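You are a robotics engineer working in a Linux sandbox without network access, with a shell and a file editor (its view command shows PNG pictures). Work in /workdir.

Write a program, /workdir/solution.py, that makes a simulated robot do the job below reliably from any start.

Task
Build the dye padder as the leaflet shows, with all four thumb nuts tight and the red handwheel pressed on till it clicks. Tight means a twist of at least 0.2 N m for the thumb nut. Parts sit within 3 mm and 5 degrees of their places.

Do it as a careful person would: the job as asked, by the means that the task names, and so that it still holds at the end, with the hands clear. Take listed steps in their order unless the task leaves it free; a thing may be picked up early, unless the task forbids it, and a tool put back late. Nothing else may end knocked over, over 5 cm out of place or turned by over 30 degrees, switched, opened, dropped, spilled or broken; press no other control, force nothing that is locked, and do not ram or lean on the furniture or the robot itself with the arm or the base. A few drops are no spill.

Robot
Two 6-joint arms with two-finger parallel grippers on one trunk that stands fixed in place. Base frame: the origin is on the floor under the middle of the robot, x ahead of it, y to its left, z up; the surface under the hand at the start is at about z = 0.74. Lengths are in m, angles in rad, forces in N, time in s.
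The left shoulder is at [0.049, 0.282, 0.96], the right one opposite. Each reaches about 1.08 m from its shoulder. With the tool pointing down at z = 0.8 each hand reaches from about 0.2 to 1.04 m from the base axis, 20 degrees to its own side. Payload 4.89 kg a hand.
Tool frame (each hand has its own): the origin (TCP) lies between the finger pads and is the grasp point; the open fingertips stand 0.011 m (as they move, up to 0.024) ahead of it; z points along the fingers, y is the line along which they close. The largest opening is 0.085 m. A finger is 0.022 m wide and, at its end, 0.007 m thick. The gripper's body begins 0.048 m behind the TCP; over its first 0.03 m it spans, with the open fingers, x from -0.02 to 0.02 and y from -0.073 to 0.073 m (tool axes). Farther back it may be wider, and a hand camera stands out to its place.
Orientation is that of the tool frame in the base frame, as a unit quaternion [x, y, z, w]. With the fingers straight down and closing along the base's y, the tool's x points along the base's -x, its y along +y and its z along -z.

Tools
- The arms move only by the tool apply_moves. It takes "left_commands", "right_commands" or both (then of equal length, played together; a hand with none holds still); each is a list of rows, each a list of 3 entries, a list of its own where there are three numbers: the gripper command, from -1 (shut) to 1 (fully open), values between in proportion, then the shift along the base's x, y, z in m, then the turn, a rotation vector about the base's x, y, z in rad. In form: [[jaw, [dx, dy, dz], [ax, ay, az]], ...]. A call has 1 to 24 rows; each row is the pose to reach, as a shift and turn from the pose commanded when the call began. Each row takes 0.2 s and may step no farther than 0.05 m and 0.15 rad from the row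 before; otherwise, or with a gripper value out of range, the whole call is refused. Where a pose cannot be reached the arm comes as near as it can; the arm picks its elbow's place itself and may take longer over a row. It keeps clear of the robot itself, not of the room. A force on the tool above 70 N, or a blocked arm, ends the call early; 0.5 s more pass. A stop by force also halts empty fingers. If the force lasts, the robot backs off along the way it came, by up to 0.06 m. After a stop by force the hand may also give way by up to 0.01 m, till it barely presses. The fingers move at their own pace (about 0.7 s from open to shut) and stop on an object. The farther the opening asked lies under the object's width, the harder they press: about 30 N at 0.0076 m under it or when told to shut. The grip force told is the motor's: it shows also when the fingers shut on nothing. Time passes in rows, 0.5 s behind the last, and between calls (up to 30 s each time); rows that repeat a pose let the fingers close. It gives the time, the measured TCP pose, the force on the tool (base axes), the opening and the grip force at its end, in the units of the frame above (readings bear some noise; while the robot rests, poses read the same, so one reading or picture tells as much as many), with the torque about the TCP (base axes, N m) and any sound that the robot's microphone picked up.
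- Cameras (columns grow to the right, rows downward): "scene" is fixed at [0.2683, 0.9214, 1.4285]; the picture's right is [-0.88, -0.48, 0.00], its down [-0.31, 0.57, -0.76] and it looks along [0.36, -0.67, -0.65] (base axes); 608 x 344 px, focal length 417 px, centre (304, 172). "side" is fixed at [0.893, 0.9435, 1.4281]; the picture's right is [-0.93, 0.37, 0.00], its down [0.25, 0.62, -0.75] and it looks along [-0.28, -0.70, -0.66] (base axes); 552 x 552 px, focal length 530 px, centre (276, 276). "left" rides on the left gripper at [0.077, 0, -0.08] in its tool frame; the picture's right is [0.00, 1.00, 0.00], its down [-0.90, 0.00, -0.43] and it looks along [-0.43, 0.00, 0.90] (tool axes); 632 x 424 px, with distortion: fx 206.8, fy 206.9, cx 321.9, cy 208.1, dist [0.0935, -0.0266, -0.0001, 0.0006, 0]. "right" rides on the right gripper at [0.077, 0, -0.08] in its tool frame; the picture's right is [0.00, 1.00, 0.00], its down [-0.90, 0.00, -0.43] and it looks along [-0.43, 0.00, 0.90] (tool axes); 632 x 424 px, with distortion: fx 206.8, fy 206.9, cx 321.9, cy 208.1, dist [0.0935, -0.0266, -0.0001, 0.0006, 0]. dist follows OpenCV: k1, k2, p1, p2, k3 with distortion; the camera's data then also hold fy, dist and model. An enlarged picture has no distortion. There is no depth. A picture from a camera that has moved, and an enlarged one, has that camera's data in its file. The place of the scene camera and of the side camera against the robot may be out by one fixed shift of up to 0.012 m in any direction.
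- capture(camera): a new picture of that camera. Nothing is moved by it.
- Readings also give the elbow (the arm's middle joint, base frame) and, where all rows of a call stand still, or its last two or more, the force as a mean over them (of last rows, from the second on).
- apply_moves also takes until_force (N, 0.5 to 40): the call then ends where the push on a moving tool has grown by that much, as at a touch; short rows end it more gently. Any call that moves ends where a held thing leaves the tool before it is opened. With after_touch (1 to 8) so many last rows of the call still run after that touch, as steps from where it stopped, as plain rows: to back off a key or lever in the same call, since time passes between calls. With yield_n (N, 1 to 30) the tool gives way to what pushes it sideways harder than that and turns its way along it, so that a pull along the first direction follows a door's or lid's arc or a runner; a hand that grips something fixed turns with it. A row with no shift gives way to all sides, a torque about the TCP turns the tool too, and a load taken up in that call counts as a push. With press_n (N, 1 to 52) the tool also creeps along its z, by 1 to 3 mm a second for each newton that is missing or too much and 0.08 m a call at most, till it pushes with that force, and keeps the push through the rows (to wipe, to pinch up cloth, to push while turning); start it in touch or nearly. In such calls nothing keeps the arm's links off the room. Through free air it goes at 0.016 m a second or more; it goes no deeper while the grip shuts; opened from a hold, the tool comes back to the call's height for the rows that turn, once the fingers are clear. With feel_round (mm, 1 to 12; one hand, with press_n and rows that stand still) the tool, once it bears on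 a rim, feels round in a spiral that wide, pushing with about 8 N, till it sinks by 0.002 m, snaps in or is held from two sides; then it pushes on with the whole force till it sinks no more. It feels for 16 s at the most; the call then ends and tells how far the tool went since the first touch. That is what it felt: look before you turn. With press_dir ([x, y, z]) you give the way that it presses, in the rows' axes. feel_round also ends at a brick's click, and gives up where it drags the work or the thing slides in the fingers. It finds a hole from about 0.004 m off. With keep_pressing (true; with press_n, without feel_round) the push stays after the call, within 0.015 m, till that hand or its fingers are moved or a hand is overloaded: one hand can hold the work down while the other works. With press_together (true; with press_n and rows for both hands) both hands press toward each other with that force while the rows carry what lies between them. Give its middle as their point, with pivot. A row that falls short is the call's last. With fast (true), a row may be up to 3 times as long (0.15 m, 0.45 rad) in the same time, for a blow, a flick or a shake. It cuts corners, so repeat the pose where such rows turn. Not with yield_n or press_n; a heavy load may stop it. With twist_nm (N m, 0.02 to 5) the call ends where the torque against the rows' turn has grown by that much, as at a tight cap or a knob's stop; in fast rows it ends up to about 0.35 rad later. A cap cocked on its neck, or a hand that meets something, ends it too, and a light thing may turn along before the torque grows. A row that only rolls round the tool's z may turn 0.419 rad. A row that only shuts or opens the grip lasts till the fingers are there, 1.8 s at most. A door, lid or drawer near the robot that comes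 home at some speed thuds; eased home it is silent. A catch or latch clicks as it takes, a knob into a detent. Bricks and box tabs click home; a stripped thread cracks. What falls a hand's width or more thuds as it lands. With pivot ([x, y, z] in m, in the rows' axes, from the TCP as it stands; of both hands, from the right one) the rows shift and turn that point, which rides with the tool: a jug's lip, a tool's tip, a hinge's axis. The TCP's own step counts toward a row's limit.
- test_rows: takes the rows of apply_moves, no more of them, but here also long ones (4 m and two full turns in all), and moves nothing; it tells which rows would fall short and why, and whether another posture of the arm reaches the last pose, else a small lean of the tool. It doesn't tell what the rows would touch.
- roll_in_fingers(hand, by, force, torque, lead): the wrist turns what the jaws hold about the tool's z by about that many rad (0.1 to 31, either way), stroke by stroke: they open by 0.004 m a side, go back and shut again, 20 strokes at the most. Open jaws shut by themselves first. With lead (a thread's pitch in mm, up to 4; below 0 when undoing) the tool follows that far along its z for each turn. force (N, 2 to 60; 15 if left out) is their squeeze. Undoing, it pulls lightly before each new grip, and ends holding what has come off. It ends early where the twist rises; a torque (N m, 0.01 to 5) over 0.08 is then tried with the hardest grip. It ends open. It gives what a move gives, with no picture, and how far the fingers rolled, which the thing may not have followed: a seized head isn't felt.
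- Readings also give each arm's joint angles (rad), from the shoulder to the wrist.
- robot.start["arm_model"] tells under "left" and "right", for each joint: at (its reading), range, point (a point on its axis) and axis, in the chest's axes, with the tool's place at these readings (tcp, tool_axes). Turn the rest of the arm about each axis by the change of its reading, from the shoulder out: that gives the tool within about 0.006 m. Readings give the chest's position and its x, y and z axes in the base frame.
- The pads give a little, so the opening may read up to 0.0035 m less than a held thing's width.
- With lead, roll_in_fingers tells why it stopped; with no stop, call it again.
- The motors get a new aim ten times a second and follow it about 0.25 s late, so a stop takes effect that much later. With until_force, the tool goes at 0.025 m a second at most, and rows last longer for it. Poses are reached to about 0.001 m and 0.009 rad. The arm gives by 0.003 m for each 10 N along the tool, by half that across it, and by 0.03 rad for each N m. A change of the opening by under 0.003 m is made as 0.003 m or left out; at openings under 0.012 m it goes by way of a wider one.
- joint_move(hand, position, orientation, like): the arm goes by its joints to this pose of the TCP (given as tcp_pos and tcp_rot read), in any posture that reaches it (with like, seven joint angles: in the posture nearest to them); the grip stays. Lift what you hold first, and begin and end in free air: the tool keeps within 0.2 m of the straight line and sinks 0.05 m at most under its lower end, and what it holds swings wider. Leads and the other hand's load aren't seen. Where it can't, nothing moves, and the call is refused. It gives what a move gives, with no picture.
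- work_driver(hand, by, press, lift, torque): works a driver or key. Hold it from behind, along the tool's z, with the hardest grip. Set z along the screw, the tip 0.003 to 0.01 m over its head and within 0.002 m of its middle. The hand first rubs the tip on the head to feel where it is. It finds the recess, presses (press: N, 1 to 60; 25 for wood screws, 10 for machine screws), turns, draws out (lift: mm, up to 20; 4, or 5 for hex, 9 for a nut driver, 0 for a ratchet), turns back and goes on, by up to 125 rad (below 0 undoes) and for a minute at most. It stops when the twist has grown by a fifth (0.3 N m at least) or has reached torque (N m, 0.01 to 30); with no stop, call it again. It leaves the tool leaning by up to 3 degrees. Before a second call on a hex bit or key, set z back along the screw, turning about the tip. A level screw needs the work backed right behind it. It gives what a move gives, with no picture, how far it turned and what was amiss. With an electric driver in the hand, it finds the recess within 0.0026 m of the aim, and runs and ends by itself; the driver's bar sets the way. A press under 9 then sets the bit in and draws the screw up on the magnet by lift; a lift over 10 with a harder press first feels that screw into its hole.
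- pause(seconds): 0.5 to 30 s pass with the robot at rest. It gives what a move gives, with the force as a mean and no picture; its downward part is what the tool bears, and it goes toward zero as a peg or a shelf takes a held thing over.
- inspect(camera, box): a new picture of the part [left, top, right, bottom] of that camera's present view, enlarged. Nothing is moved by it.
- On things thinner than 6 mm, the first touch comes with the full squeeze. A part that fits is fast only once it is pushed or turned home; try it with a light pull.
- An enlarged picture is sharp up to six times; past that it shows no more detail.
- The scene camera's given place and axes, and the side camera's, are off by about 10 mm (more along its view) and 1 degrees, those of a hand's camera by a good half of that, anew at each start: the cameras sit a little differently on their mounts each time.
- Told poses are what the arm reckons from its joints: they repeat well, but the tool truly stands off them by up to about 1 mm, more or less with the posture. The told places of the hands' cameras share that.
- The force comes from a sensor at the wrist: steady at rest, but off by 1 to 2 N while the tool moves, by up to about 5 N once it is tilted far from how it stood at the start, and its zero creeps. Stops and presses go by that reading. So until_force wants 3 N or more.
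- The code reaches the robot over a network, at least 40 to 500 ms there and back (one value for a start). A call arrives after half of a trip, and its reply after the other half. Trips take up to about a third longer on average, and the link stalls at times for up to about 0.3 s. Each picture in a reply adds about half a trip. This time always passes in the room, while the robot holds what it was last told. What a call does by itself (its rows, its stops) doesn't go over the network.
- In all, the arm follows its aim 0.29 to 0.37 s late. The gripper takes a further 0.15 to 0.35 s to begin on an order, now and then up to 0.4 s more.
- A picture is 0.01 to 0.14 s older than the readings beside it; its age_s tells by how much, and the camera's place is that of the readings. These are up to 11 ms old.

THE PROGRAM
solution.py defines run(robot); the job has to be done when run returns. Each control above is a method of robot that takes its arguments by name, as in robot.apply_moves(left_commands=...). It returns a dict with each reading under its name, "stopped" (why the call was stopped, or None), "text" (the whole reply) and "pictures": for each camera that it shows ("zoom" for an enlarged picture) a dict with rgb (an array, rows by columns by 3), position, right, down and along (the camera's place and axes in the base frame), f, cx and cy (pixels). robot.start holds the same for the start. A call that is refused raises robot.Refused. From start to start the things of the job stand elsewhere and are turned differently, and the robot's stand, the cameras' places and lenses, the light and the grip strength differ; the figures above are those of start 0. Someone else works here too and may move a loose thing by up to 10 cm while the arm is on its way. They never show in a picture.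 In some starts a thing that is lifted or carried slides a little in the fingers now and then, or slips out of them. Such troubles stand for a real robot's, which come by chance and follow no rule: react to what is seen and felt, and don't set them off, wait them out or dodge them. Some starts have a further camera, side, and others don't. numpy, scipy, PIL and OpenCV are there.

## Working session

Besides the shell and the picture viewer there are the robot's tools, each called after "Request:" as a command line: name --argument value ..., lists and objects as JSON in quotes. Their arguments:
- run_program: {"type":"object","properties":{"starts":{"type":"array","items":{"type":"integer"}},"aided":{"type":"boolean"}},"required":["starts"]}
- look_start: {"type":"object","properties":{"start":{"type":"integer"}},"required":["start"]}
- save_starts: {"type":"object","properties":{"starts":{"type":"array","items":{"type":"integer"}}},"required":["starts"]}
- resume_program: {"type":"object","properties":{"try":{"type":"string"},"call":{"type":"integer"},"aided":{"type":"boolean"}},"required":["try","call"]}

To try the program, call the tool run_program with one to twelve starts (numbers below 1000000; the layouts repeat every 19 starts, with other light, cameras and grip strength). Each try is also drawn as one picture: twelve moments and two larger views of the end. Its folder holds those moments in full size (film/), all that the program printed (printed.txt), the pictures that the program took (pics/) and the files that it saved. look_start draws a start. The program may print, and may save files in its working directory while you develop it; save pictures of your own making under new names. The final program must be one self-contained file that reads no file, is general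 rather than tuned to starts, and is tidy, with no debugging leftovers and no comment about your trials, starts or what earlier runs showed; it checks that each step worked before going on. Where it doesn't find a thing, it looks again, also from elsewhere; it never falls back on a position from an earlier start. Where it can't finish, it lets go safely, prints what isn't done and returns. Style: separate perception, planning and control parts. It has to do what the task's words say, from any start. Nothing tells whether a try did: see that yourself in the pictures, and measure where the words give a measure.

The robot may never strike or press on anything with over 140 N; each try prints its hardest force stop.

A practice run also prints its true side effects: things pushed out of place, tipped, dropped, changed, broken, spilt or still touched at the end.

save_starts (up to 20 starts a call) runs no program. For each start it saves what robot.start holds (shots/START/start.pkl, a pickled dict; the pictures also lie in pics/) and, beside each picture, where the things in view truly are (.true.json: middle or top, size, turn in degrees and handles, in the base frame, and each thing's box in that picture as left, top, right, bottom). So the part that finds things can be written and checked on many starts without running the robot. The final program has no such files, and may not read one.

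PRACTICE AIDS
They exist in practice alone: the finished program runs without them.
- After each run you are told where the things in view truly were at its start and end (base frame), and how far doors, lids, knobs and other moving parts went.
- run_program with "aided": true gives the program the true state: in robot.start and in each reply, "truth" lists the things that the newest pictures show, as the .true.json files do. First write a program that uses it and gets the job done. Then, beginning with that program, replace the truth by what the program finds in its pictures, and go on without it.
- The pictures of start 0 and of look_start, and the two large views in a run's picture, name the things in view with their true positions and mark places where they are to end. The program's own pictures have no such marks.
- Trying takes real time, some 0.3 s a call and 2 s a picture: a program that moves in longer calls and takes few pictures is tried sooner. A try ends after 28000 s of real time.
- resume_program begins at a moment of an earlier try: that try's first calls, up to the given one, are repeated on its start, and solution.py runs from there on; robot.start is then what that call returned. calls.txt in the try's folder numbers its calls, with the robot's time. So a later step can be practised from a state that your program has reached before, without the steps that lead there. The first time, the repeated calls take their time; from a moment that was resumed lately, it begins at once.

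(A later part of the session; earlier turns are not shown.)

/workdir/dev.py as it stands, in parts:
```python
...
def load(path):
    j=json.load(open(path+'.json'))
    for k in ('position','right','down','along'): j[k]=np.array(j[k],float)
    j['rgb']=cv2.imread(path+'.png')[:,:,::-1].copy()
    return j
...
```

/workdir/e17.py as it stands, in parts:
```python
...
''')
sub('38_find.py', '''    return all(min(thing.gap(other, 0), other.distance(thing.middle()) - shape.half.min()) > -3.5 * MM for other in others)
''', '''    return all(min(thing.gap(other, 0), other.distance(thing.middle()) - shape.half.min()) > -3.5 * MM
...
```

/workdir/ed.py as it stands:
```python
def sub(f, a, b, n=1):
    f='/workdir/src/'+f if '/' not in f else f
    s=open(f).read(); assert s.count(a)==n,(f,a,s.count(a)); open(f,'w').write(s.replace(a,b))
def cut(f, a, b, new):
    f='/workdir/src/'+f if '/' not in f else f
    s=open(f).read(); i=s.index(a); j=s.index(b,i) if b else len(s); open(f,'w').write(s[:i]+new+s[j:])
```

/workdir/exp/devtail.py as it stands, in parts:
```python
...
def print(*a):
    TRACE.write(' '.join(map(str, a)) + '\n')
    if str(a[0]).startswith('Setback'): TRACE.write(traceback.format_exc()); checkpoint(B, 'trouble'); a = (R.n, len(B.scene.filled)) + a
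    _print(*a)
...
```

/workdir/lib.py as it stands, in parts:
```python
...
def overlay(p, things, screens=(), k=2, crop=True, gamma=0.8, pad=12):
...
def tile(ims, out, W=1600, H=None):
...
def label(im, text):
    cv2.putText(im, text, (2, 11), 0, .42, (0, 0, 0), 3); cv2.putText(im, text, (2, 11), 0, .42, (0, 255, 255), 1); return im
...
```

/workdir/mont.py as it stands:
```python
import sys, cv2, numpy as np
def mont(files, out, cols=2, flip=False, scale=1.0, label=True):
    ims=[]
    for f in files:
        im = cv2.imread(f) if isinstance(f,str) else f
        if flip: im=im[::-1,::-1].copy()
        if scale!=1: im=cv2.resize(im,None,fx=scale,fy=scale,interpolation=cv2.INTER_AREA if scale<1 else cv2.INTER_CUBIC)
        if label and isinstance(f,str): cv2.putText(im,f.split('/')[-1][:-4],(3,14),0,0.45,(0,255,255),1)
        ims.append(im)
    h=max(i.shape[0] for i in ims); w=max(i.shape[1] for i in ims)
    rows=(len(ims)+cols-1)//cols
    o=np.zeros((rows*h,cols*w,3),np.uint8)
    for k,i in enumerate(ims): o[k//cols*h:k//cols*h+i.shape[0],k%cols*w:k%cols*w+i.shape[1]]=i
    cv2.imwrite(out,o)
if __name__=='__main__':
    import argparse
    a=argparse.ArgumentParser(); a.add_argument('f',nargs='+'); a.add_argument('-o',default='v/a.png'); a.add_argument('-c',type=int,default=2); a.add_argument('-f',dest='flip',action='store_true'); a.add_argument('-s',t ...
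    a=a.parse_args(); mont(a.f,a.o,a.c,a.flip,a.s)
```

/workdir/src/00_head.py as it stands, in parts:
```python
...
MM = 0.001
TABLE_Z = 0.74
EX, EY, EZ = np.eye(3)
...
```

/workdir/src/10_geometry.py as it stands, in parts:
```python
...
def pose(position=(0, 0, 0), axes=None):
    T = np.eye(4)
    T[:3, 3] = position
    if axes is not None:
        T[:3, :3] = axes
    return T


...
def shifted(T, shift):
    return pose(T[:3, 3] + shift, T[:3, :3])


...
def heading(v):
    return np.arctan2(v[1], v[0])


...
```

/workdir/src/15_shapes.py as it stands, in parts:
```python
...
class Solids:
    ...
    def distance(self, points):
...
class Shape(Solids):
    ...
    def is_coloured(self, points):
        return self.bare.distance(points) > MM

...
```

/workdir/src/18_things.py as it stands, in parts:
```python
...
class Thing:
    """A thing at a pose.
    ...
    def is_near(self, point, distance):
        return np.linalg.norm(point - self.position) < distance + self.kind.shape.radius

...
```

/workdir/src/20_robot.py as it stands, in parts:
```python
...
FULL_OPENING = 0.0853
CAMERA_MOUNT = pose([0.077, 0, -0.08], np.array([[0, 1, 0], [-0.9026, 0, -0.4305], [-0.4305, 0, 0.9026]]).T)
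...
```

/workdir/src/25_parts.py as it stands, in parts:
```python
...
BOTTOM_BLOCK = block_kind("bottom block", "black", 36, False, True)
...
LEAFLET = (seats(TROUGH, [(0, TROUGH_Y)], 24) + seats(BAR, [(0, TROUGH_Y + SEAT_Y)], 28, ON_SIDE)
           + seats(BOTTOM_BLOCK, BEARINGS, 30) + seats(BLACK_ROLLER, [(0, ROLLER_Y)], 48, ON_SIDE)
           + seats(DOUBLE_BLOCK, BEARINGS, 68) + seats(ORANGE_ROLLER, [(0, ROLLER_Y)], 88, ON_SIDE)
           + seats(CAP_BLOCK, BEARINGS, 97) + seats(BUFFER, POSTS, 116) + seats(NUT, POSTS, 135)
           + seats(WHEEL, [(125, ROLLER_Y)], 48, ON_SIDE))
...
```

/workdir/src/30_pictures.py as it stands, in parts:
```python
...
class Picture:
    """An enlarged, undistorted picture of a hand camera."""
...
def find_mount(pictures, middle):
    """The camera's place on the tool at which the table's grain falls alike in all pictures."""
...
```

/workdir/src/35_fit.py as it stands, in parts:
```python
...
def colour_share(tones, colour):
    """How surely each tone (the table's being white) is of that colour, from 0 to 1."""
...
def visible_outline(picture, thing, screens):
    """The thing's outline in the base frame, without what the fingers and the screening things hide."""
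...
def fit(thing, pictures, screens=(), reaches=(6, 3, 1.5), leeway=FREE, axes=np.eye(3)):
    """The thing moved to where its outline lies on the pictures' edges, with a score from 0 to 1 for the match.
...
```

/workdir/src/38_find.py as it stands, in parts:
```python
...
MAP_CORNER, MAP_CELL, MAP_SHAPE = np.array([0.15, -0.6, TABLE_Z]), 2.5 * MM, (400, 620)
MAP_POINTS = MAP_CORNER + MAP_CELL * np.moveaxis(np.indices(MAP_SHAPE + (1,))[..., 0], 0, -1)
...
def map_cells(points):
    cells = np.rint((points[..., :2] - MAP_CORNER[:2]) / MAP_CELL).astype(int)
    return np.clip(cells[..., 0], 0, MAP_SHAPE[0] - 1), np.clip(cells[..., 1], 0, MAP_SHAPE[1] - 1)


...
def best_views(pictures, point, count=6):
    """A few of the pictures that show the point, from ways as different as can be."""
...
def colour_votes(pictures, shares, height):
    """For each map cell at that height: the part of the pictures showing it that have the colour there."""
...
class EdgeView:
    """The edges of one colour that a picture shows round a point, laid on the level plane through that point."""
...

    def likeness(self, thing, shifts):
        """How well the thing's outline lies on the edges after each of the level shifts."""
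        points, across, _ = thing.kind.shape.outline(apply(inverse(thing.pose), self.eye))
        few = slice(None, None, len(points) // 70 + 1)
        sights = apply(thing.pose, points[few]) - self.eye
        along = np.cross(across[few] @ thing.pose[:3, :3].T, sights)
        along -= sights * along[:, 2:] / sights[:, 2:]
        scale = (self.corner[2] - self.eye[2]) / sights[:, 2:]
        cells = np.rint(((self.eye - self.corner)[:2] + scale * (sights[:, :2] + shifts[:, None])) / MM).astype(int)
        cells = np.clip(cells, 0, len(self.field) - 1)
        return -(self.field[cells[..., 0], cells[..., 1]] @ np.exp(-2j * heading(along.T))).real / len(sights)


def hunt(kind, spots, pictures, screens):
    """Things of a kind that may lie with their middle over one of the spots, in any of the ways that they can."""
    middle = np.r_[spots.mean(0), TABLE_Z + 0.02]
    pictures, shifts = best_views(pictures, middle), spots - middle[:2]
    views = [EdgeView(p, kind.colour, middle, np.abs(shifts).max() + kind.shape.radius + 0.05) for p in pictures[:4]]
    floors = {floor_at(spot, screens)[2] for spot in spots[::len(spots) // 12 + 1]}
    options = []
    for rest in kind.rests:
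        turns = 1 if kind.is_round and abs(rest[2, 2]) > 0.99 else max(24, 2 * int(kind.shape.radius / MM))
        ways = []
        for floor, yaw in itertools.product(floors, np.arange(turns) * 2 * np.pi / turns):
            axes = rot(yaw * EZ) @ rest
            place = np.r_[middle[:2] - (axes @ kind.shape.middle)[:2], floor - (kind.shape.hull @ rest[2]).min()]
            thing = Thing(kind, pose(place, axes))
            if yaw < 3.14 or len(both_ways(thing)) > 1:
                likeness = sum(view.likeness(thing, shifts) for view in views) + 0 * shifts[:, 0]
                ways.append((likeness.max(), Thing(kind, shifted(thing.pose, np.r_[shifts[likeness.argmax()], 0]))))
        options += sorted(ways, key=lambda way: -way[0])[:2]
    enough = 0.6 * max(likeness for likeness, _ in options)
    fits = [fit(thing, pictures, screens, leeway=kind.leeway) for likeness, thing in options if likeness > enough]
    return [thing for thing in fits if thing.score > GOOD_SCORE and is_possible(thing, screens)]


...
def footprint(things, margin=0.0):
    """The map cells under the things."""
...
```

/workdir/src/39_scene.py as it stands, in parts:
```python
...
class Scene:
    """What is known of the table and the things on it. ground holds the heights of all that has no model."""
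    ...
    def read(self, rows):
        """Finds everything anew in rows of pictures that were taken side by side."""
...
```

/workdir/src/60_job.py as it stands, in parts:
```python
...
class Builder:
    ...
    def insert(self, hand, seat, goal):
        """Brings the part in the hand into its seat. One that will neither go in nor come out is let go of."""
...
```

View /workdir/v/a.png

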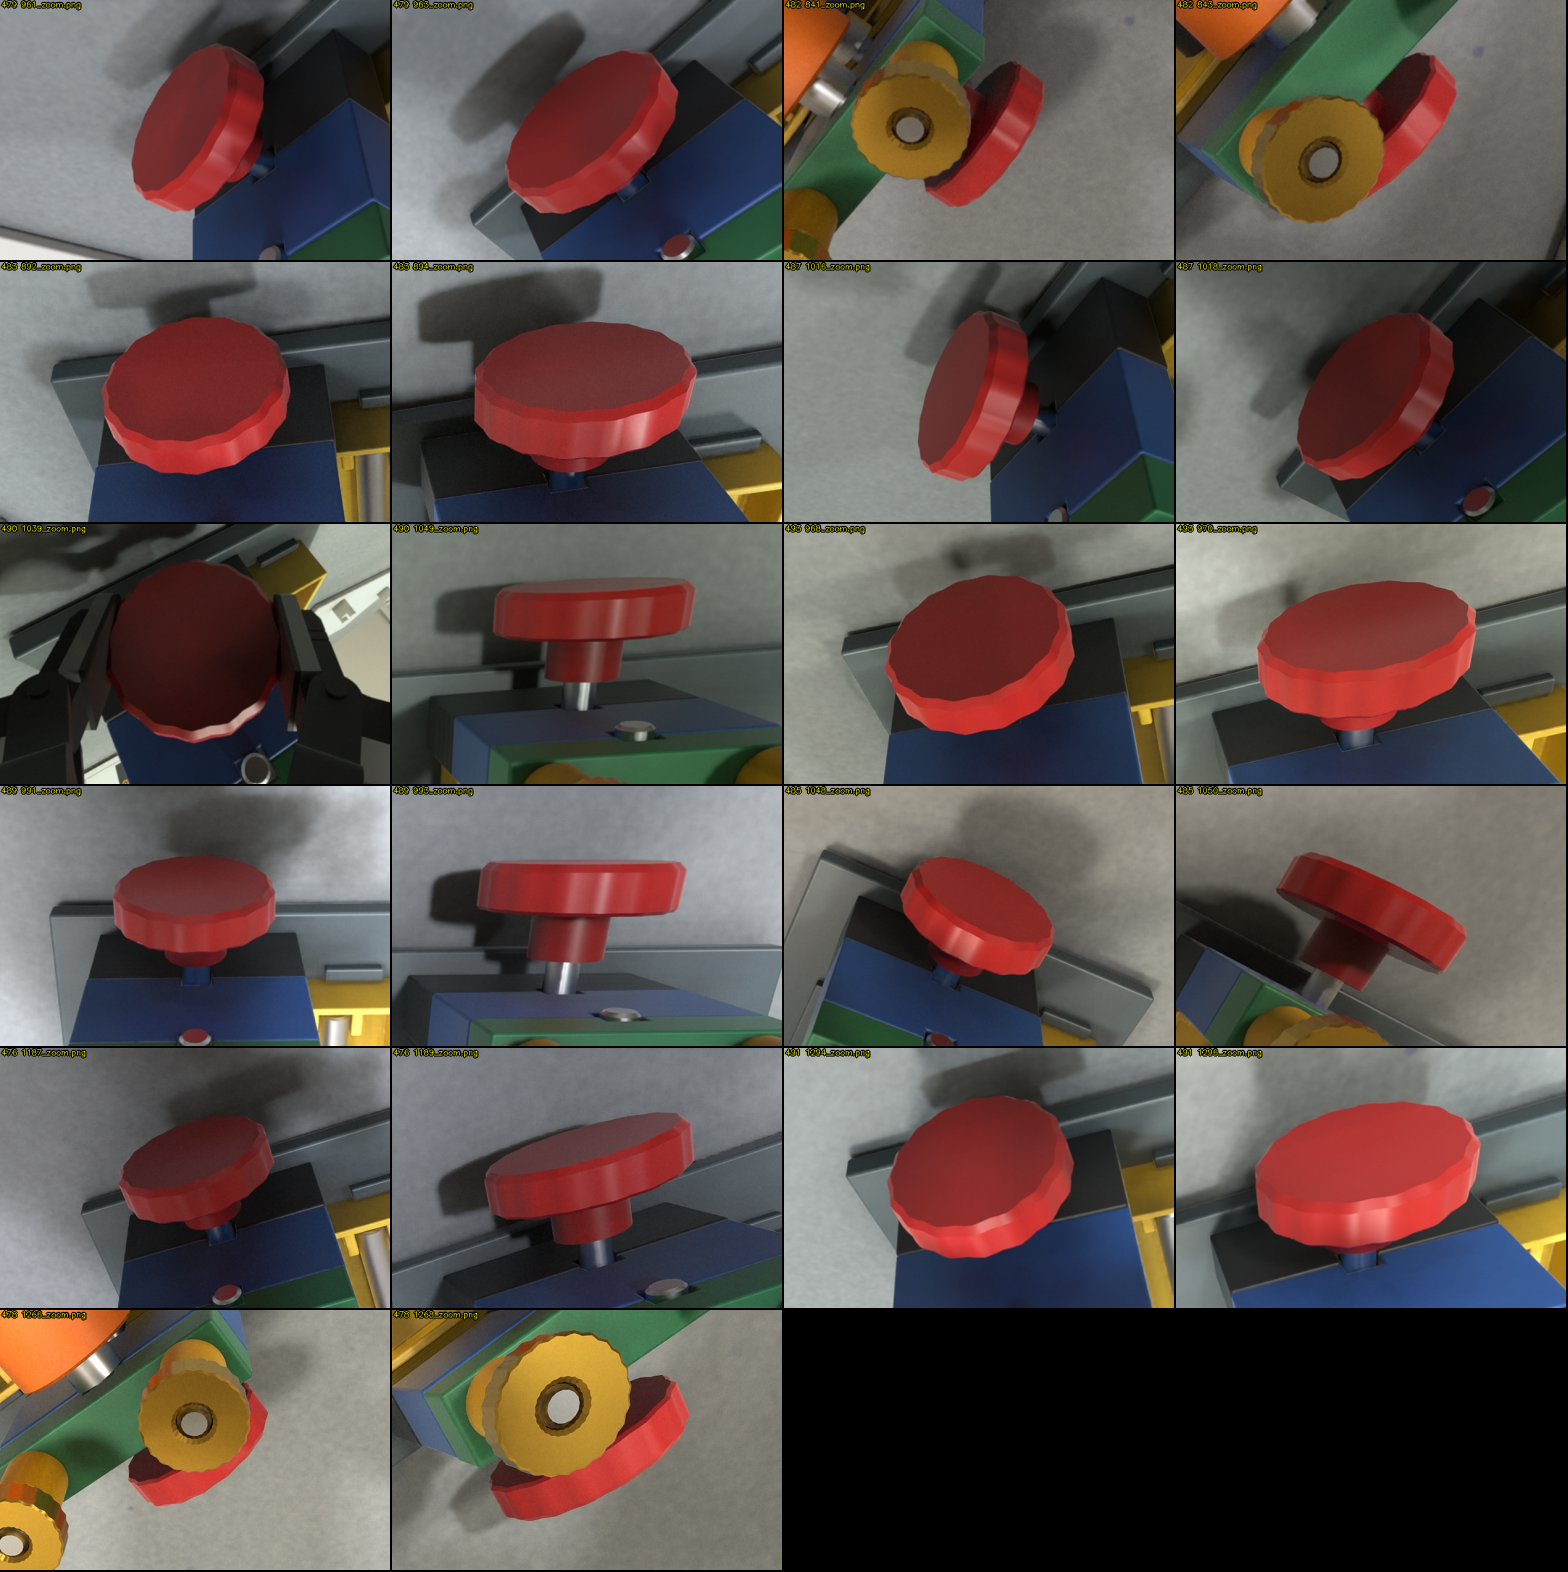

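```bash
cd /workdir && cat > t73.py <<'E'
import glob,cv2,json,re,numpy as np
from lib import tile,label
def zs(run): return sorted(glob.glob(f'runs/{run}/pics/*_zoom.png'),key=lambda f:int(re.findall(r'(\d+)_zoom',f)[0]))
ims=[]
for s in (479,482,483,487,490,493,489,485,476,491,478):
    z=zs(f'029_start{s}')
    # last wide picture of the base (taken while the wheel is held)
    c=[f for f in z[-12:] if json.load(open(f[:-3]+'json'))['f']<420]
    f=c[-1] if c else z[-5]
    ims.append(label(cv2.imread(f),f'{s} {f.split("/")[-1]}'))
tile(ims,'v/a.png',W=1950,H=320)
z=zs('029_start480')
ims=[label(cv2.imread(f),f.split('/')[-1]) for f in z if 474<int(re.findall(r'(\d+)_zoom',f)[0])<520]
ims+=[label(cv2.imread(f),f.split('/')[-1]) for f in z[-6:]]
tile(ims,'v/b.png',W=1950,H=250)
E
python t73.py; sed -n '420,470p' runs/029_start480/calls.txt | tr '\n' ';'
```

```text
420 716.6 s apply_moves;421 716.9 s inspect;422 722.1 s apply_moves;423 724.7 s apply_moves;424 728.4 s apply_moves;425 729.9 s apply_moves;426 731.2 s apply_moves;427 733.3 s apply_moves;428 739.1 s apply_moves;429 740.2 s apply_moves;430 740.5 s inspect;431 740.9 s inspect;432 742.4 s apply_moves;433 743.7 s apply_moves;434 746.3 s apply_moves;435 759.6 s apply_moves;436 762.5 s apply_moves;437 765.1 s apply_moves;438 765.3 s inspect;439 767.0 s apply_moves;440 769.5 s apply_moves;441 771.4 s apply_moves;442 774.9 s apply_moves;443 775.1 s inspect;444 777.8 s apply_moves;445 778.0 s inspect;446 780.9 s apply_moves;447 781.1 s inspect;448 786.9 s apply_moves;449 789.0 s apply_moves;450 789.3 s inspect;451 791.1 s apply_moves;452 791.4 s inspect;453 793.2 s apply_moves;454 793.5 s inspect;455 795.3 s apply_moves;456 795.6 s inspect;457 797.4 s apply_moves;458 797.7 s inspect;459 799.5 s apply_moves;460 799.8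 s inspect;461 801.6 s apply_moves;462 801.9 s inspect;463 804.1 s apply_moves;464 804.4 s inspect;465 806.2 s apply_moves;466 806.5 s inspect;467 808.3 s apply_moves;468 808.6 s inspect;469 810.4 s apply_moves;470 810.7 s inspect;
```

View /workdir/v/a.png

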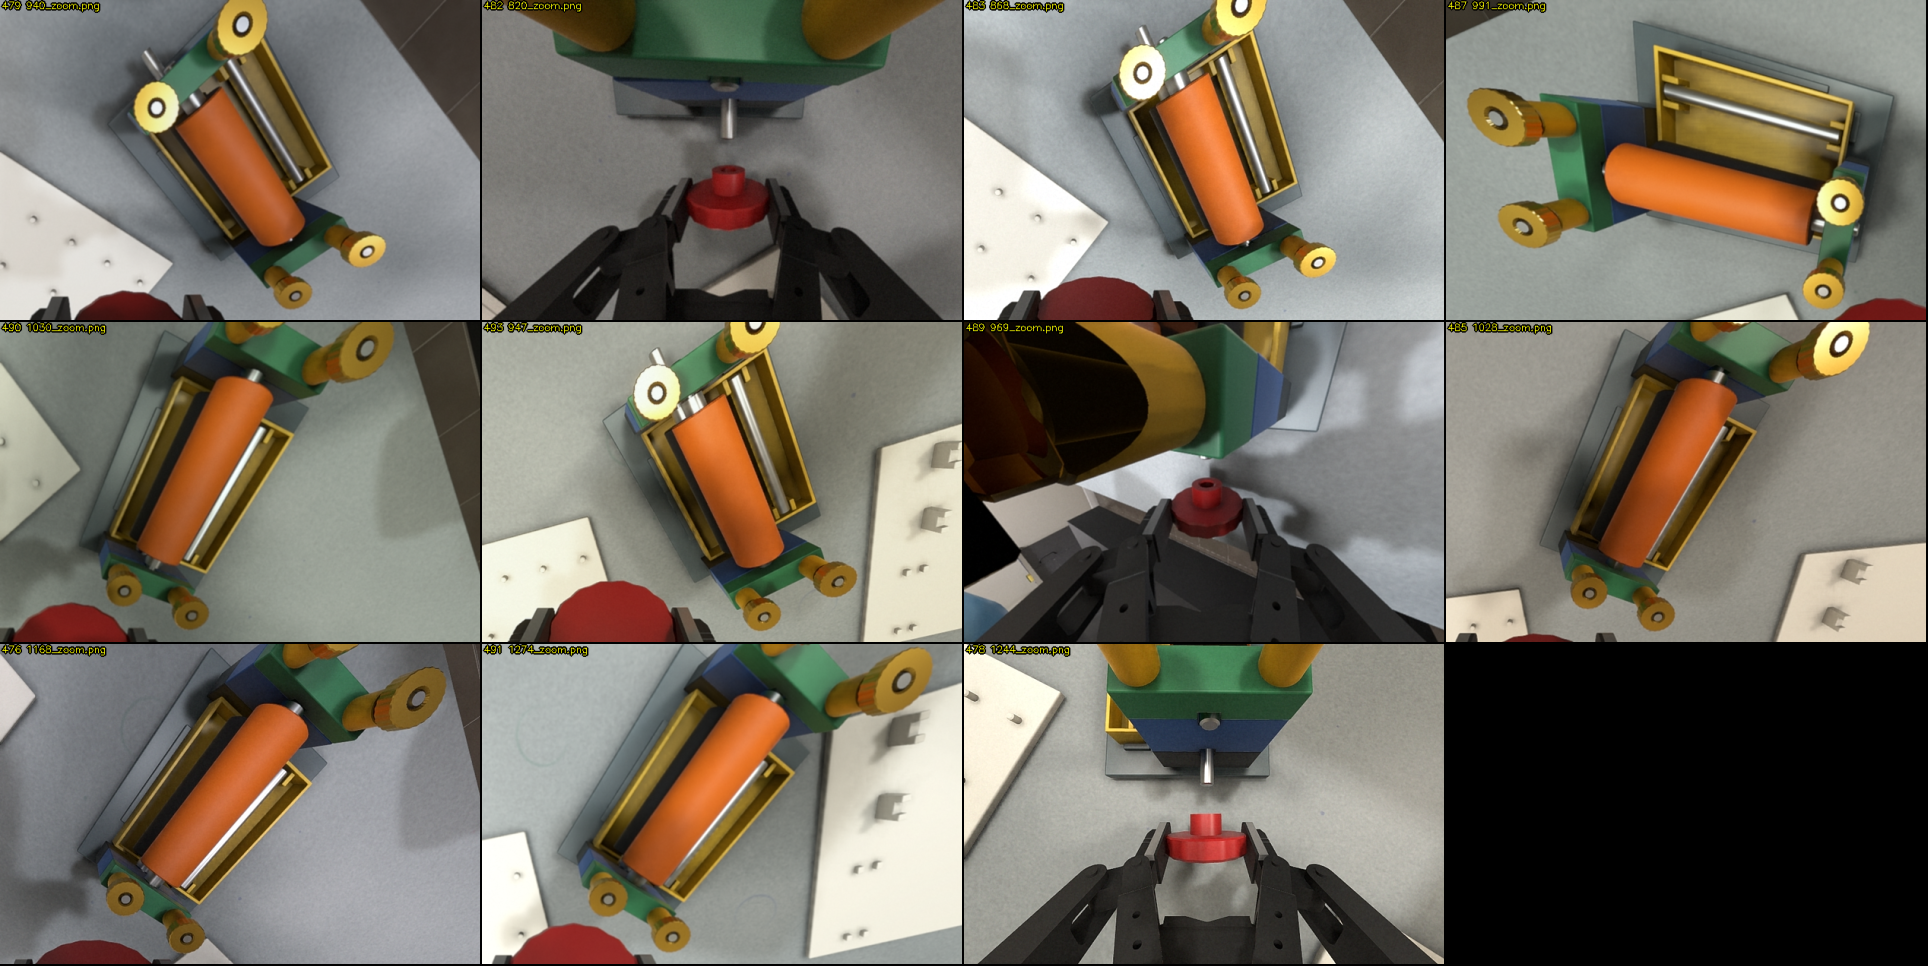

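View /workdir/v/b.png

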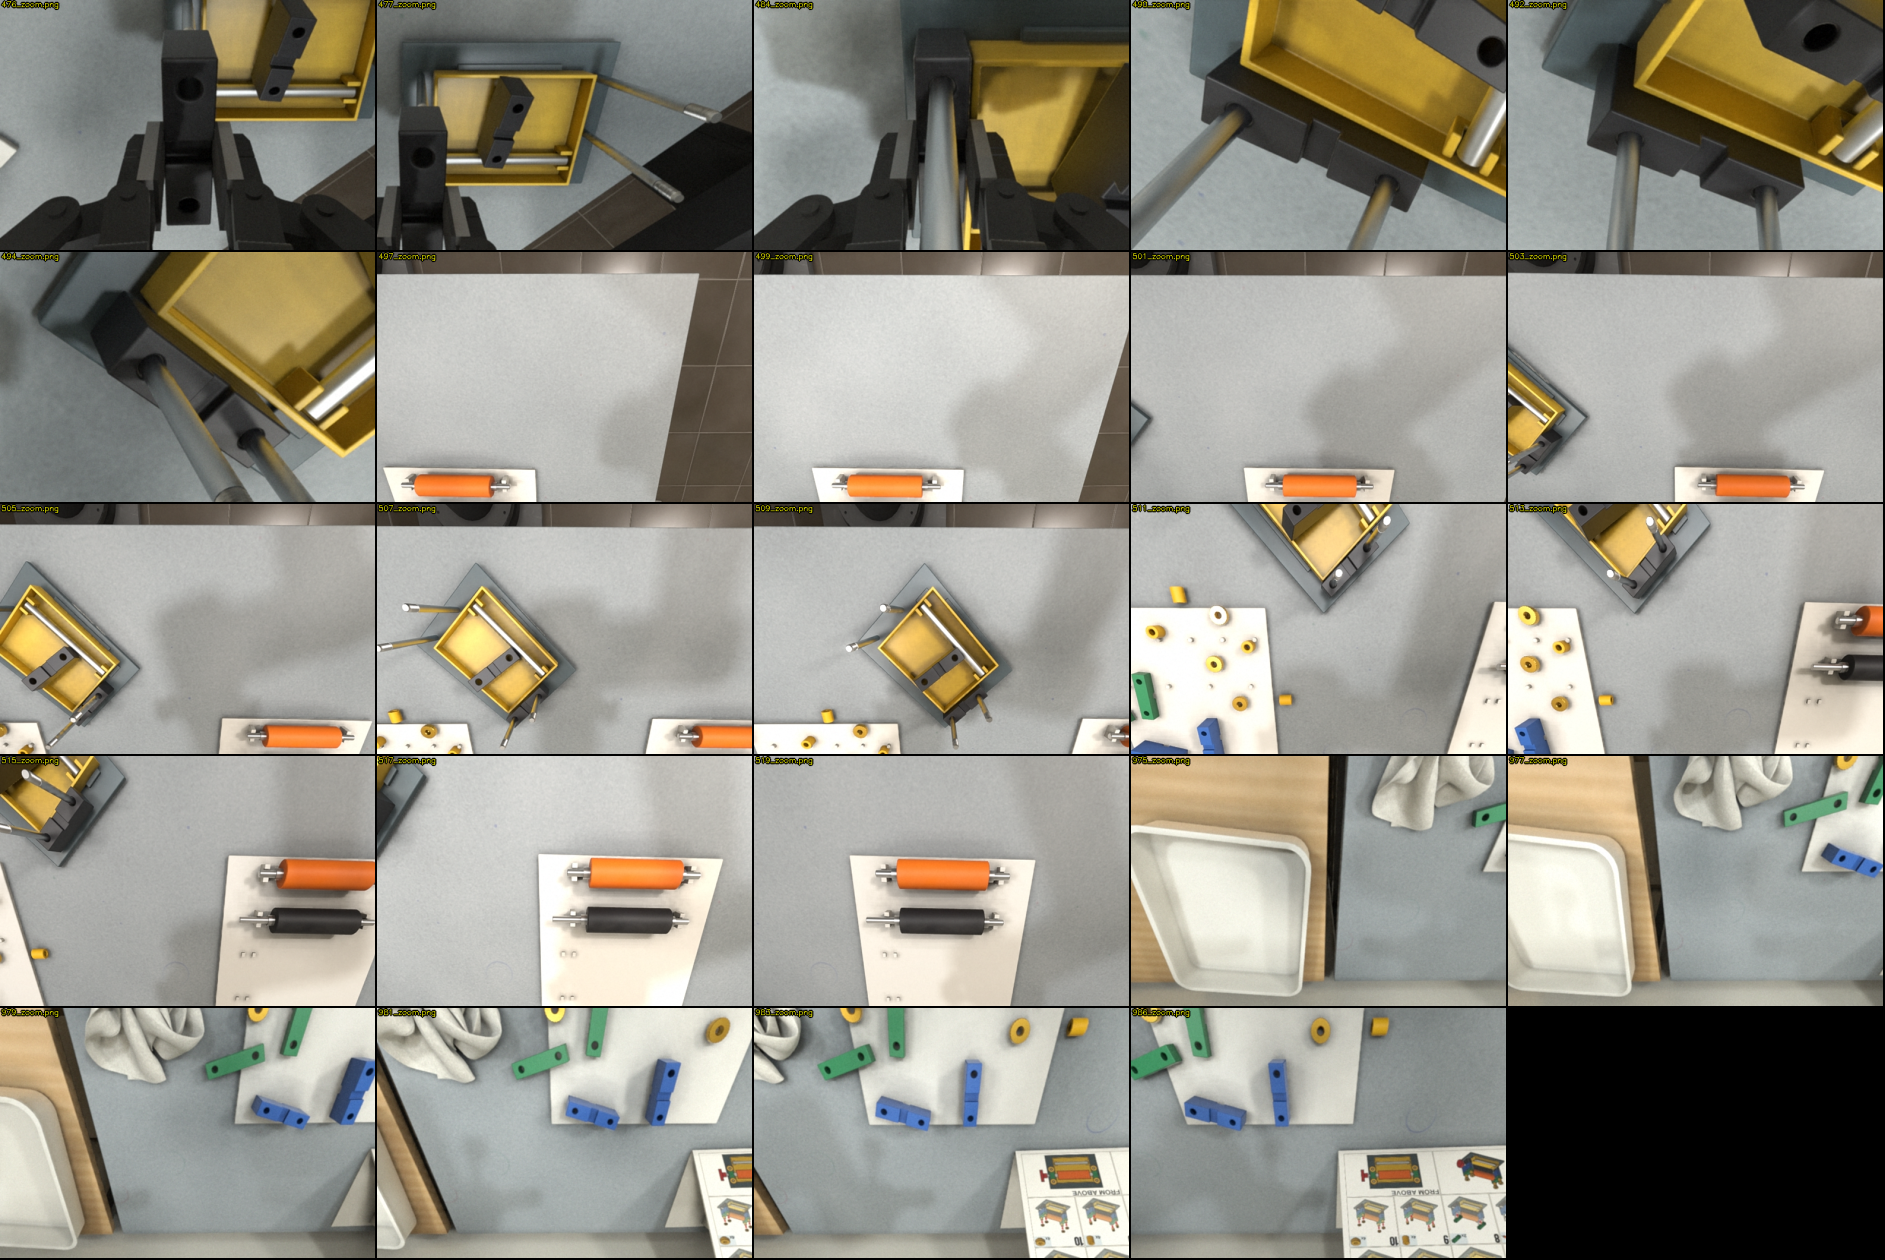

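```bash
cd /workdir && cat runs/029_start480/pics/507_zoom.json; echo; cat exp/devtail.py 2>/dev/null | head -80; cat build.py; ls exp
```

```text
{"position": [0.3705, 0.2992, 1.1398], "right": [-0.0001, 1.0, 0.0017], "down": [0.9036, -0.0007, 0.4283], "along": [0.4283, 0.0016, -0.9036], "f": 394.3, "cx": 316.1, "cy": 374.4, "age_s": 0.025}


# ---- development hooks ----
import pickle, time, traceback, os, sys
np.set_printoptions(precision=1, suppress=True, linewidth=200)
KINDS = {k.name: k for k in PARTS + [BASE, TRAY, PEG_TRAY, SADDLE_TRAY]}
enc = lambda t: t and (t.kind.name, t.pose.copy(), t.score)
def dec(e):
    if not e: return None
    t = Thing(KINDS[e[0]], e[1]); t.score = e[2]; return t
class Counted:
    def __init__(s, robot): s.r, s.n, s.start, s.Refused, s.last, s.t = robot, 0, robot.start, robot.Refused, robot.start, 0
    def __getattr__(s, name):
        f = getattr(s.r, name)
        def g(**k):
            s.n += 1; assert s.n < 1400; t0 = time.time(); s.last = r = f(**k); h = k.get('hand') or k.get('camera') or ('left' if 'left_commands' in k else 'right'); s.t = r.get('t') or s.t
            TRACE.write(f"{s.n} {name} {h} {len(k.get(h + '_commands', []))} {[x for x in k if 'commands' not in x and x not in ('box', 'camera')]} t={r.get('t')} real {time.time() - t0:.1f} F{r.get(h + '_ft_force')} M{r.get(h + '_moment')} w{r.get(h + '_gripper_width')} g{r.get(h + '_grasp_force')} p{r.get(h + '_tcp_pos')} { {k: v for k, v in r.items() if not k.startswith(('left_', 'right_', 'chest', 'left joints', 'right joints')) and k not in ('t', 'text', 'pictures', 'truth') and v and 'as was asked' not in str(v)} or ''} {'TOUCH' * ('as was asked' in (r.get('stopped') or ''))}\n"); return r
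        return g
TRACE = open('trace.txt', 'w', buffering=1); B = R = None
def state(b):
    sc = b.scene
    return dict(base=enc(sc.base), trays=[enc(t) for t in sc.trays], loose=[enc(t) for t in sc.loose], n=len(sc.filled))
def checkpoint(b, name=''):
    d = state(b); sc = b.scene
    d.update(table=sc.table, ground=sc.ground.astype(np.float32), calls=R.n, side=b.side, begun=b.begun, fastened=b.fastened, hands={s: dict({k: v for k, v in vars(h).items() if k not in ('robot', 'held', 'heard', 'lens')}, held=enc(h.held)) for s, h in b.hands.items()})
    pickle.dump(d, open(f'ck{R.n}.pkl', 'wb')); TRACE.write(f'CHECKPOINT {R.n} {name} filled {len(sc.filled)}\n')
def restore(robot, f):
    d = pickle.load(open(f, 'rb')); b = Builder.__new__(Builder); robot.n = d['calls']; sc = b.scene = Scene(); b.mishaps = (Trouble, robot.Refused, ValueError)
    sc.table = d['table']; sc.ground = d['ground']; sc.high_ground = highest_around(sc.ground, .05); sc.base = dec(d['base']); sc.trays = [dec(e) for e in d['trays']]; sc.loose = [dec(e) for e in d['loose']]; sc.filled = LEAFLET[:d['n']]
    b.hands = {}; b.failed_side = None; b.side = d.get('side', -1); b.begun = d.get('begun', False); b.fastened = d.get('fastened', False); lenses = None
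    for s, v in d['hands'].items():
        h = b.hands[s] = Hand.__new__(Hand); vars(h).update(v); h.robot = robot; h.heard = ''; h.grips = v.get('grips', False); h.held = dec(v['held'])
        if 'lens' not in v: h.lens = pickle.load(open(os.path.dirname(f) + '/lens.pkl', 'rb'))[s]
    return b
_inspect = Hand.inspect
def inspect(self, box):
    p = _inspect(self, box); fr = sys._getframe(1); tags = []
    while fr: tags.append(fr.f_code.co_name); fr = fr.f_back
    d = dict(R.last['pictures']['zoom']); d['rgb'] = cv2.imencode('.png', d['rgb'])[1]
    pickle.dump(dict(d, hand=self.name, width=self.opening, tags=tags, call=R.n, mount=self.mount, white=self.white, held=enc(self.held), scene=state(B)), PICS); PICS.flush()
    return p
Hand.inspect = inspect; PICS = open('pics.pkl', 'wb')
_fit = fit
def fit(thing, pictures, *a, **k):
    r = _fit(thing, pictures, *a, **k); who = sys._getframe(1).f_code.co_name
    if who.startswith(('refit_base', 'refind')): TRACE.write(f'  {who} {r.kind.name} {r.score:.2f} seen {r.seen:.2f} moved {difference(thing.pose, r.pose) * 1000}\n')
    return r
_refit_held = refit_held
def refit_held(part, picture, screens, shifts):
    r = _refit_held(part, picture, screens, shifts); TRACE.write(f'  held {r.kind.name} {r.score:.2f} seen {r.seen:.2f} moved {difference(part.pose, r.pose) * 1000}\n'); return r
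_search_held = search_held
def search_held(part, picture, screens):
    r = _search_held(part, picture, screens); TRACE.write(f'  search {r.kind.name} {r.score:.2f} seen {r.seen:.2f} moved {difference(part.pose, r.pose) * 1000}\n'); return r
_find_seated = find_seated
def find_seated(scene, seat, way, pictures, tilt):
    part = _find_seated(scene, seat, way, pictures, tilt); place = scene.seated(seat).pose
    if not part: TRACE.write(f'SEATED {len(scene.filled)} none\n'); return part
    d, a = part.misfit(place)
    TRACE.write(f'SEATED {len(scene.filled)} {seat.kind.name} {part.score:.2f} seen {part.seen:.2f} {(inverse(scene.base.pose)[:3, :3] @ (part.position - place[:3, 3])) * 1000} {d * 1000:.1f} mm {np.degrees(a):.1f} deg\n')
    return part
def wrap_method(name, after):
    f = getattr(Builder, name)
    def g(self, *a, **k):
        r = f(self, *a, **k); after(self, r); return r
    setattr(Builder, name, g)
def surveyed(b, r):
    TRACE.write('FOUND ' + '; '.join(f'{t.kind.name} {t.score:.2f} ({t.position[0] * 1000:.0f} {t.position[1] * 1000:.0f} {t.position[2] * 1000:.0f})' for t in [b.scene.base] + b.scene.loose) + '\n'); checkpoint(b, 'surveyed')
wrap_method('survey', surveyed); wrap_method('mount', lambda b, r: checkpoint(b)); wrap_method('draw_base', lambda b, r: checkpoint(b, 'drawn'))
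wrap_method('straighten', lambda b, r: r and print(R.n, len(b.scene.filled), 'STRAIGHTENED')); wrap_method('slide', lambda b, r: TRACE.write(f'SLIDE {r}\n')); wrap_method('mend', lambda b, r: print(R.n, len(b.scene.filled), 'MENDED'))
_print = print
def print(*a):
    TRACE.write(' '.join(map(str, a)) + '\n')
    if str(a[0]).startswith('Setback'): TRACE.write(traceback.format_exc()); checkpoint(B, 'trouble'); a = (R.n, len(B.scene.filled)) + a
    _print(*a)
def run(robot):
    global B, R
    R = Counted(robot); t0 = time.time()
    B = restore(R, min(RESUME, key=lambda f: sum(np.linalg.norm(v['reading'][:3, 3] - robot.start[v['name'] + '_tcp_pos']) for v in pickle.load(open(f, 'rb'))['hands'].values()))) if RESUME else Builder(R)
    pickle.dump({s: dict(h.lens, rgb=np.zeros(h.lens['rgb'].shape[:2] + (0,))) for s, h in B.hands.items()}, open('lens.pkl', 'wb'))
    try: main(B)
import glob, sys
s=''.join(open(f).read() for f in sorted(glob.glob('/workdir/src/[0-9]*.py')))
if len(sys.argv)>1:
    a=sys.argv[2:]
    s+=open('/workdir/exp/devtail.py').read()+'RESUME = %r\n'%['/workdir/runs/%s/ck%s.pkl'%(r,n) for r,n in zip(a[::2],a[1::2])]+open('/workdir/exp/%s.py'%sys.argv[1]).read()
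open('/workdir/solution.py','w').write(s); compile(s,'solution.py','exec')
devtail.py
e1.py
e1run.py
e2run.py
e3.py
m1.py
m2.py
m3.py
p1.py
raw1.py
rawlib.py
```

```bash
cd /workdir && cat > t74.py <<'E'
from lib import *
import re
def zs(run):
    out=[]
    for f in sorted(glob.glob(f'runs/{run}/pics/*_zoom.png'),key=lambda f:int(re.findall(r'(\d+)_zoom',f)[0])):
        j=json.load(open(f[:-3]+'json')); j['f_']=f; j['n']=int(re.findall(r'(\d+)_zoom',f)[0]); out.append(j)
    return out
def pic(j,mount,white,w=FULL_OPENING):
    d=dict(j); d['rgb']=cv2.imread(j['f_'])[:,:,::-1].copy(); p=Picture(d,mount,white,w); p.n=j['n']; return p
def cal(Z):
    out={}
    for side,zz in ((1,Z[:8]),(-1,Z[8:16])):
        P=[pic(j,CAMERA_MOUNT,np.ones(3)) for j in zz]
        white=np.median([np.median(p.rgb,axis=(0,1)) for p in P],axis=0)
        out[side]=(find_mount(P,np.array([0.44,0.08+0.3*side,TABLE_Z])),white)
    return out
def surveys(Z,C):
    S=[j for j in Z if abs(j['f']-394.3)<.2 and abs(j['cy']-374.4)<.5]; out=[]
    for k in range(0,len(S)-38,39):
        s=S[k:k+39]; rows=[s[0:7],s[7:14],s[14:21],s[21:27],s[27:33],s[33:39]]
        out.append([[pic(j,*C[1 if r<3 else -1]) for j in row] for r,row in enumerate(rows)])
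    return out
if __name__=='__main__':
    Z=zs('029_start480'); C=cal(Z); pickle.dump(C,open('cal029_480.pkl','wb')); S=surveys(Z,C); print(len(S),[s[0][0].n for s in S])
    for s in S[3:6]:
        sc=Scene(); sc.filled=LEAFLET[:3]; sc.read(s); print([(t.kind.name,round(t.score,2),t.position) for t in sc.loose if t.kind is BOTTOM_BLOCK])
    print([j['n'] for j in Z if j['n']>494 and not abs(j['f']-394.3)<.2])
E
python t74.py
```

```text
9 [47, 180, 368, 497, 579, 662, 744, 826, 907]
[]
[]
[]
[]
```

```bash
cd /workdir && cp -r src old/src_C && cat > e21.py <<'E'
from ed import *
sub('38_find.py','''    def likeness(self, thing, shifts):
        """How well the thing's outline lies on the edges after each of the level shifts."""
''','''    def cells(self, sights):
        spots = (self.eye - self.corner)[:2] + sights[..., :2] * ((self.corner - self.eye)[2] / sights[..., 2:])
        cells = np.clip(np.rint(spots / MM).astype(int), 0, len(self.field) - 1)
        return cells[..., 0], cells[..., 1]

    def coarsen(self, known):
        """Leaves out the edges at the known points, and widens the others."""
        marked = np.zeros(self.field.shape, np.uint8)
        marked[self.cells(known - self.eye)] = 1
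        self.field = ndimage.gaussian_filter(self.field * (cv2.dilate(marked, np.ones((7, 7))) == 0), 2)

    def likeness(self, thing, shifts):
        """How well the thing's outline lies on the edges after each of the shifts."""
''')
cut('38_find.py','''        scale = (self.corner[2] - self.eye[2]) / sights[:, 2:]
''','''

def hunt(''','''        return -(self.field[self.cells(sights + shifts[:, None])] @ np.exp(-2j * heading(along.T))).real / len(sights)
''')
sub('38_find.py','''    pictures, shifts = best_views(pictures, middle), spots - middle[:2]
''','''    pictures, shifts = best_views(pictures, middle), np.insert(spots - middle[:2], 2, 0, axis=1)
''')
sub('38_find.py','''Thing(kind, shifted(thing.pose, np.r_[shifts[likeness.argmax()], 0]))))''','''Thing(kind, shifted(thing.pose, shifts[likeness.argmax()]))))''')
E
python e21.py && cat > src/39_stray.py <<'E'


# ---------------------------------------------------------------------------------------------
# Perception: a part that has fallen on the padder
# ---------------------------------------------------------------------------------------------

LAYER, LAYERS = 3 * MM, 52


def skyline(things, region):
    """For each map cell: how high the things reach there; the table's height outside the region."""
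    columns = MAP_POINTS[region][:, None] + np.arange(LAYERS)[:, None] * LAYER * EZ
    solid = np.any([thing.distance(columns) < MAP_CELL / 2 for thing in things], axis=0)
    heights = np.full(MAP_SHAPE, TABLE_Z)
    heights[region] += LAYER * (solid * np.arange(LAYERS)).max(1)
    return heights


def colour_volume(pictures, colour):
    """For each layer over the table and each map cell: how surely that colour is there."""
    if not colour:
        return np.ones((LAYERS,) + MAP_SHAPE, np.float32)
    shares = [picture.colour_share(colour) for picture in pictures]
    return np.array([colour_votes(pictures, shares, layer * LAYER) for layer in range(LAYERS)])


def landings(kind, spots, heights, volume):
    """For ways of all sorts that a thing may be turned: its axes, and where it would rest and have its colour."""
    shape, step = kind.shape, 0.01 / kind.shape.radius
    count = (25 / step ** 2 if kind.is_round else 50 / step ** 3) / len(kind.alike)
    hull = shape.hull[::len(shape.hull) // 150 + 1]
    coloured = shape.hull[shape.is_coloured(shape.hull)]
    core = 0.8 * coloured[np.linspace(0, len(coloured) - 1, 15).astype(int)]
    for axes in Rotation.random(int(count) + 60, 0).as_matrix():
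        points = hull @ axes.T
        places = np.c_[spots, (heights[map_cells(spots[:, None] + points[:, :2])] - points[:, 2]).max(1)]
        inside = places[:, None] + core @ axes.T
        layers = np.clip(np.rint((inside[..., 2] - TABLE_Z) / LAYER).astype(int), 0, LAYERS - 1)
        colour = volume[(layers, *map_cells(inside))].mean(1)
        if colour.max() > 0.45:
            yield axes, places[colour > 0.45], colour[colour > 0.45]


def find_fallen(scene, kind, pictures):
    """A part that lies in any way on the padder or against it; or None."""
    region, middle = footprint([scene.base], 0.04), scene.base.position + 0.03 * EZ
    things = [thing for thing in scene.things() if thing.is_near(middle, 0.2)]
    heights, volume = skyline(things, footprint([scene.base], 0.1)), colour_volume(pictures, kind.colour)
    spots = MAP_POINTS[::2, ::2][(region & (volume.max(0) > 0.45))[::2, ::2]][:, :2]
    views = [EdgeView(picture, kind.colour, middle, 0.27) for picture in pictures]
    for view, picture in zip(views, pictures):
        view.coarsen(np.concatenate([visible_outline(picture, thing, things)[0] for thing in things]))

    def likeness(thing, shifts):
        return sum(view.likeness(thing, shifts) for view in views)

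    options = []
    for axes, places, colour in landings(kind, spots, heights, volume) if len(spots) else ():
        worth = colour * likeness(Thing(kind, pose(places.mean(0), axes)), places - places.mean(0))
        options.append((worth.max(), pose(places[worth.argmax()], axes)))
    options.sort(key=lambda option: -option[0])
    fits = [fit(Thing(kind, place), pictures, things, (10, 6, 3, 1.5)) for _, place in options[:40]]
    find_fallen.debug = options, fits, [likeness(f, np.zeros((1, 3)))[0] / len(views) for f in fits], len(spots)
    return max(fits, key=score_of, default=None)
E
cat > t75.py <<'E'
from t74 import *
Z=zs('029_start480'); C=pickle.load(open('cal029_480.pkl','rb')); S=surveys(Z,C)
for s in S[3:6]:
    sc=Scene(); sc.filled=LEAFLET[:3]; t=time.time(); sc.read(s); print('read',time.time()-t,len(sc.loose))
    P=best_views([p for r in s for p in r],sc.base.position+0.03*EZ,6); t=time.time()
    f=find_fallen(sc,BOTTOM_BLOCK,P); o,F,L,n=find_fallen.debug
    print(time.time()-t,n,len(o),f.score,f.weakest,f.seen,f.position*1000,f.pose[:3,2]); print(np.array([x[0] for x in o[:40]])); print(np.array([x.score for x in F])); print(np.array(L))
tile([overlay(p,[f],sc.things(),k=3,pad=40) for p in P],'v/a.png')
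E
python t75.py
```

```text
read 22.097241163253784 15
15.56048321723938 939 2062 0.7169384673930289 0.7048174489408776 0.9888888888888889 [441.34 194.51 784.02] [-0.18  0.17  0.97]
[0.38 0.37 0.36 0.36 0.34 0.33 0.33 0.33 0.32 0.32 0.32 0.31 0.3  0.29 0.28 0.27 0.27 0.27 0.26 0.26 0.25 0.25 0.25 0.25 0.25 0.24 0.24 0.24 0.24 0.23 0.22 0.22 0.22 0.22 0.21 0.21 0.21 0.21 0.21
 0.2 ]
[0.69 0.68 0.69 0.71 0.71 0.69 0.71 0.69 0.69 0.69 0.71 0.69 0.27 0.37 0.71 0.33 0.63 0.71 0.69 0.68 0.71 0.72 0.71 0.72 0.68 0.27 0.25 0.32 0.29 0.25 0.68 0.35 0.38 0.71 0.22 0.69 0.72 0.71 0.69
 0.37]
[0.24 0.24 0.24 0.25 0.25 0.24 0.25 0.24 0.24 0.24 0.25 0.24 0.11 0.15 0.25 0.12 0.24 0.25 0.24 0.24 0.25 0.25 0.25 0.25 0.24 0.1  0.1  0.09 0.11 0.09 0.24 0.13 0.16 0.25 0.1  0.24 0.25 0.25 0.24
 0.14]
read 20.626997709274292 15
16.87053656578064 956 2174 0.7256956586345472 0.7085617445815563 0.98 [441.4  194.47 784.52] [-0.18  0.18  0.97]
[0.44 0.41 0.4  0.4  0.39 0.37 0.37 0.36 0.36 0.36 0.35 0.35 0.34 0.33 0.32 0.31 0.31 0.3  0.3  0.29 0.29 0.29 0.27 0.27 0.27 0.27 0.27 0.26 0.26 0.26 0.26 0.25 0.25 0.25 0.25 0.25 0.24 0.24 0.23
 0.23]
[0.69 0.72 0.69 0.69 0.69 0.72 0.72 0.69 0.69 0.69 0.72 0.32 0.69 0.69 0.72 0.69 0.73 0.32 0.28 0.73 0.72 0.72 0.72 0.29 0.73 0.3  0.31 0.44 0.72 0.29 0.69 0.7  0.72 0.69 0.7  0.27 0.27 0.31 0.72
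 0.39]
[0.21 0.21 0.21 0.21 0.21 0.21 0.21 0.21 0.21 0.21 0.21 0.1  0.21 0.21 0.21 0.21 0.21 0.09 0.09 0.21 0.21 0.21 0.21 0.1  0.21 0.1  0.12 0.17 0.21 0.11 0.21 0.21 0.21 0.21 0.21 0.1  0.09 0.09 0.21
 0.15]
read 23.66212773323059 15
18.276010990142822 1025 2135 0.7306873876505547 0.7086306194339966 0.9781859931113662 [441.31 194.36 783.83] [-0.18  0.18  0.97]
[0.52 0.49 0.45 0.45 0.45 0.43 0.42 0.41 0.41 0.41 0.4  0.4  0.38 0.37 0.37 0.36 0.36 0.35 0.35 0.34 0.33 0.33 0.33 0.32 0.31 0.3  0.3  0.3  0.3  0.3  0.29 0.29 0.29 0.28 0.28 0.27 0.27 0.27 0.27
 0.27]
[0.69 0.73 0.69 0.69 0.69 0.73 0.73 0.73 0.69 0.69 0.69 0.69 0.3  0.73 0.69 0.45 0.69 0.31 0.69 0.73 0.73 0.31 0.44 0.73 0.73 0.73 0.73 0.7  0.73 0.73 0.33 0.24 0.34 0.71 0.7  0.29 0.36 0.33 0.71
 0.71]
[0.23 0.24 0.23 0.23 0.23 0.24 0.24 0.24 0.23 0.23 0.23 0.23 0.09 0.24 0.23 0.18 0.23 0.1  0.23 0.24 0.24 0.11 0.18 0.24 0.24 0.24 0.24 0.23 0.24 0.24 0.15 0.1  0.12 0.23 0.23 0.11 0.13 0.13 0.23
 0.23]
```

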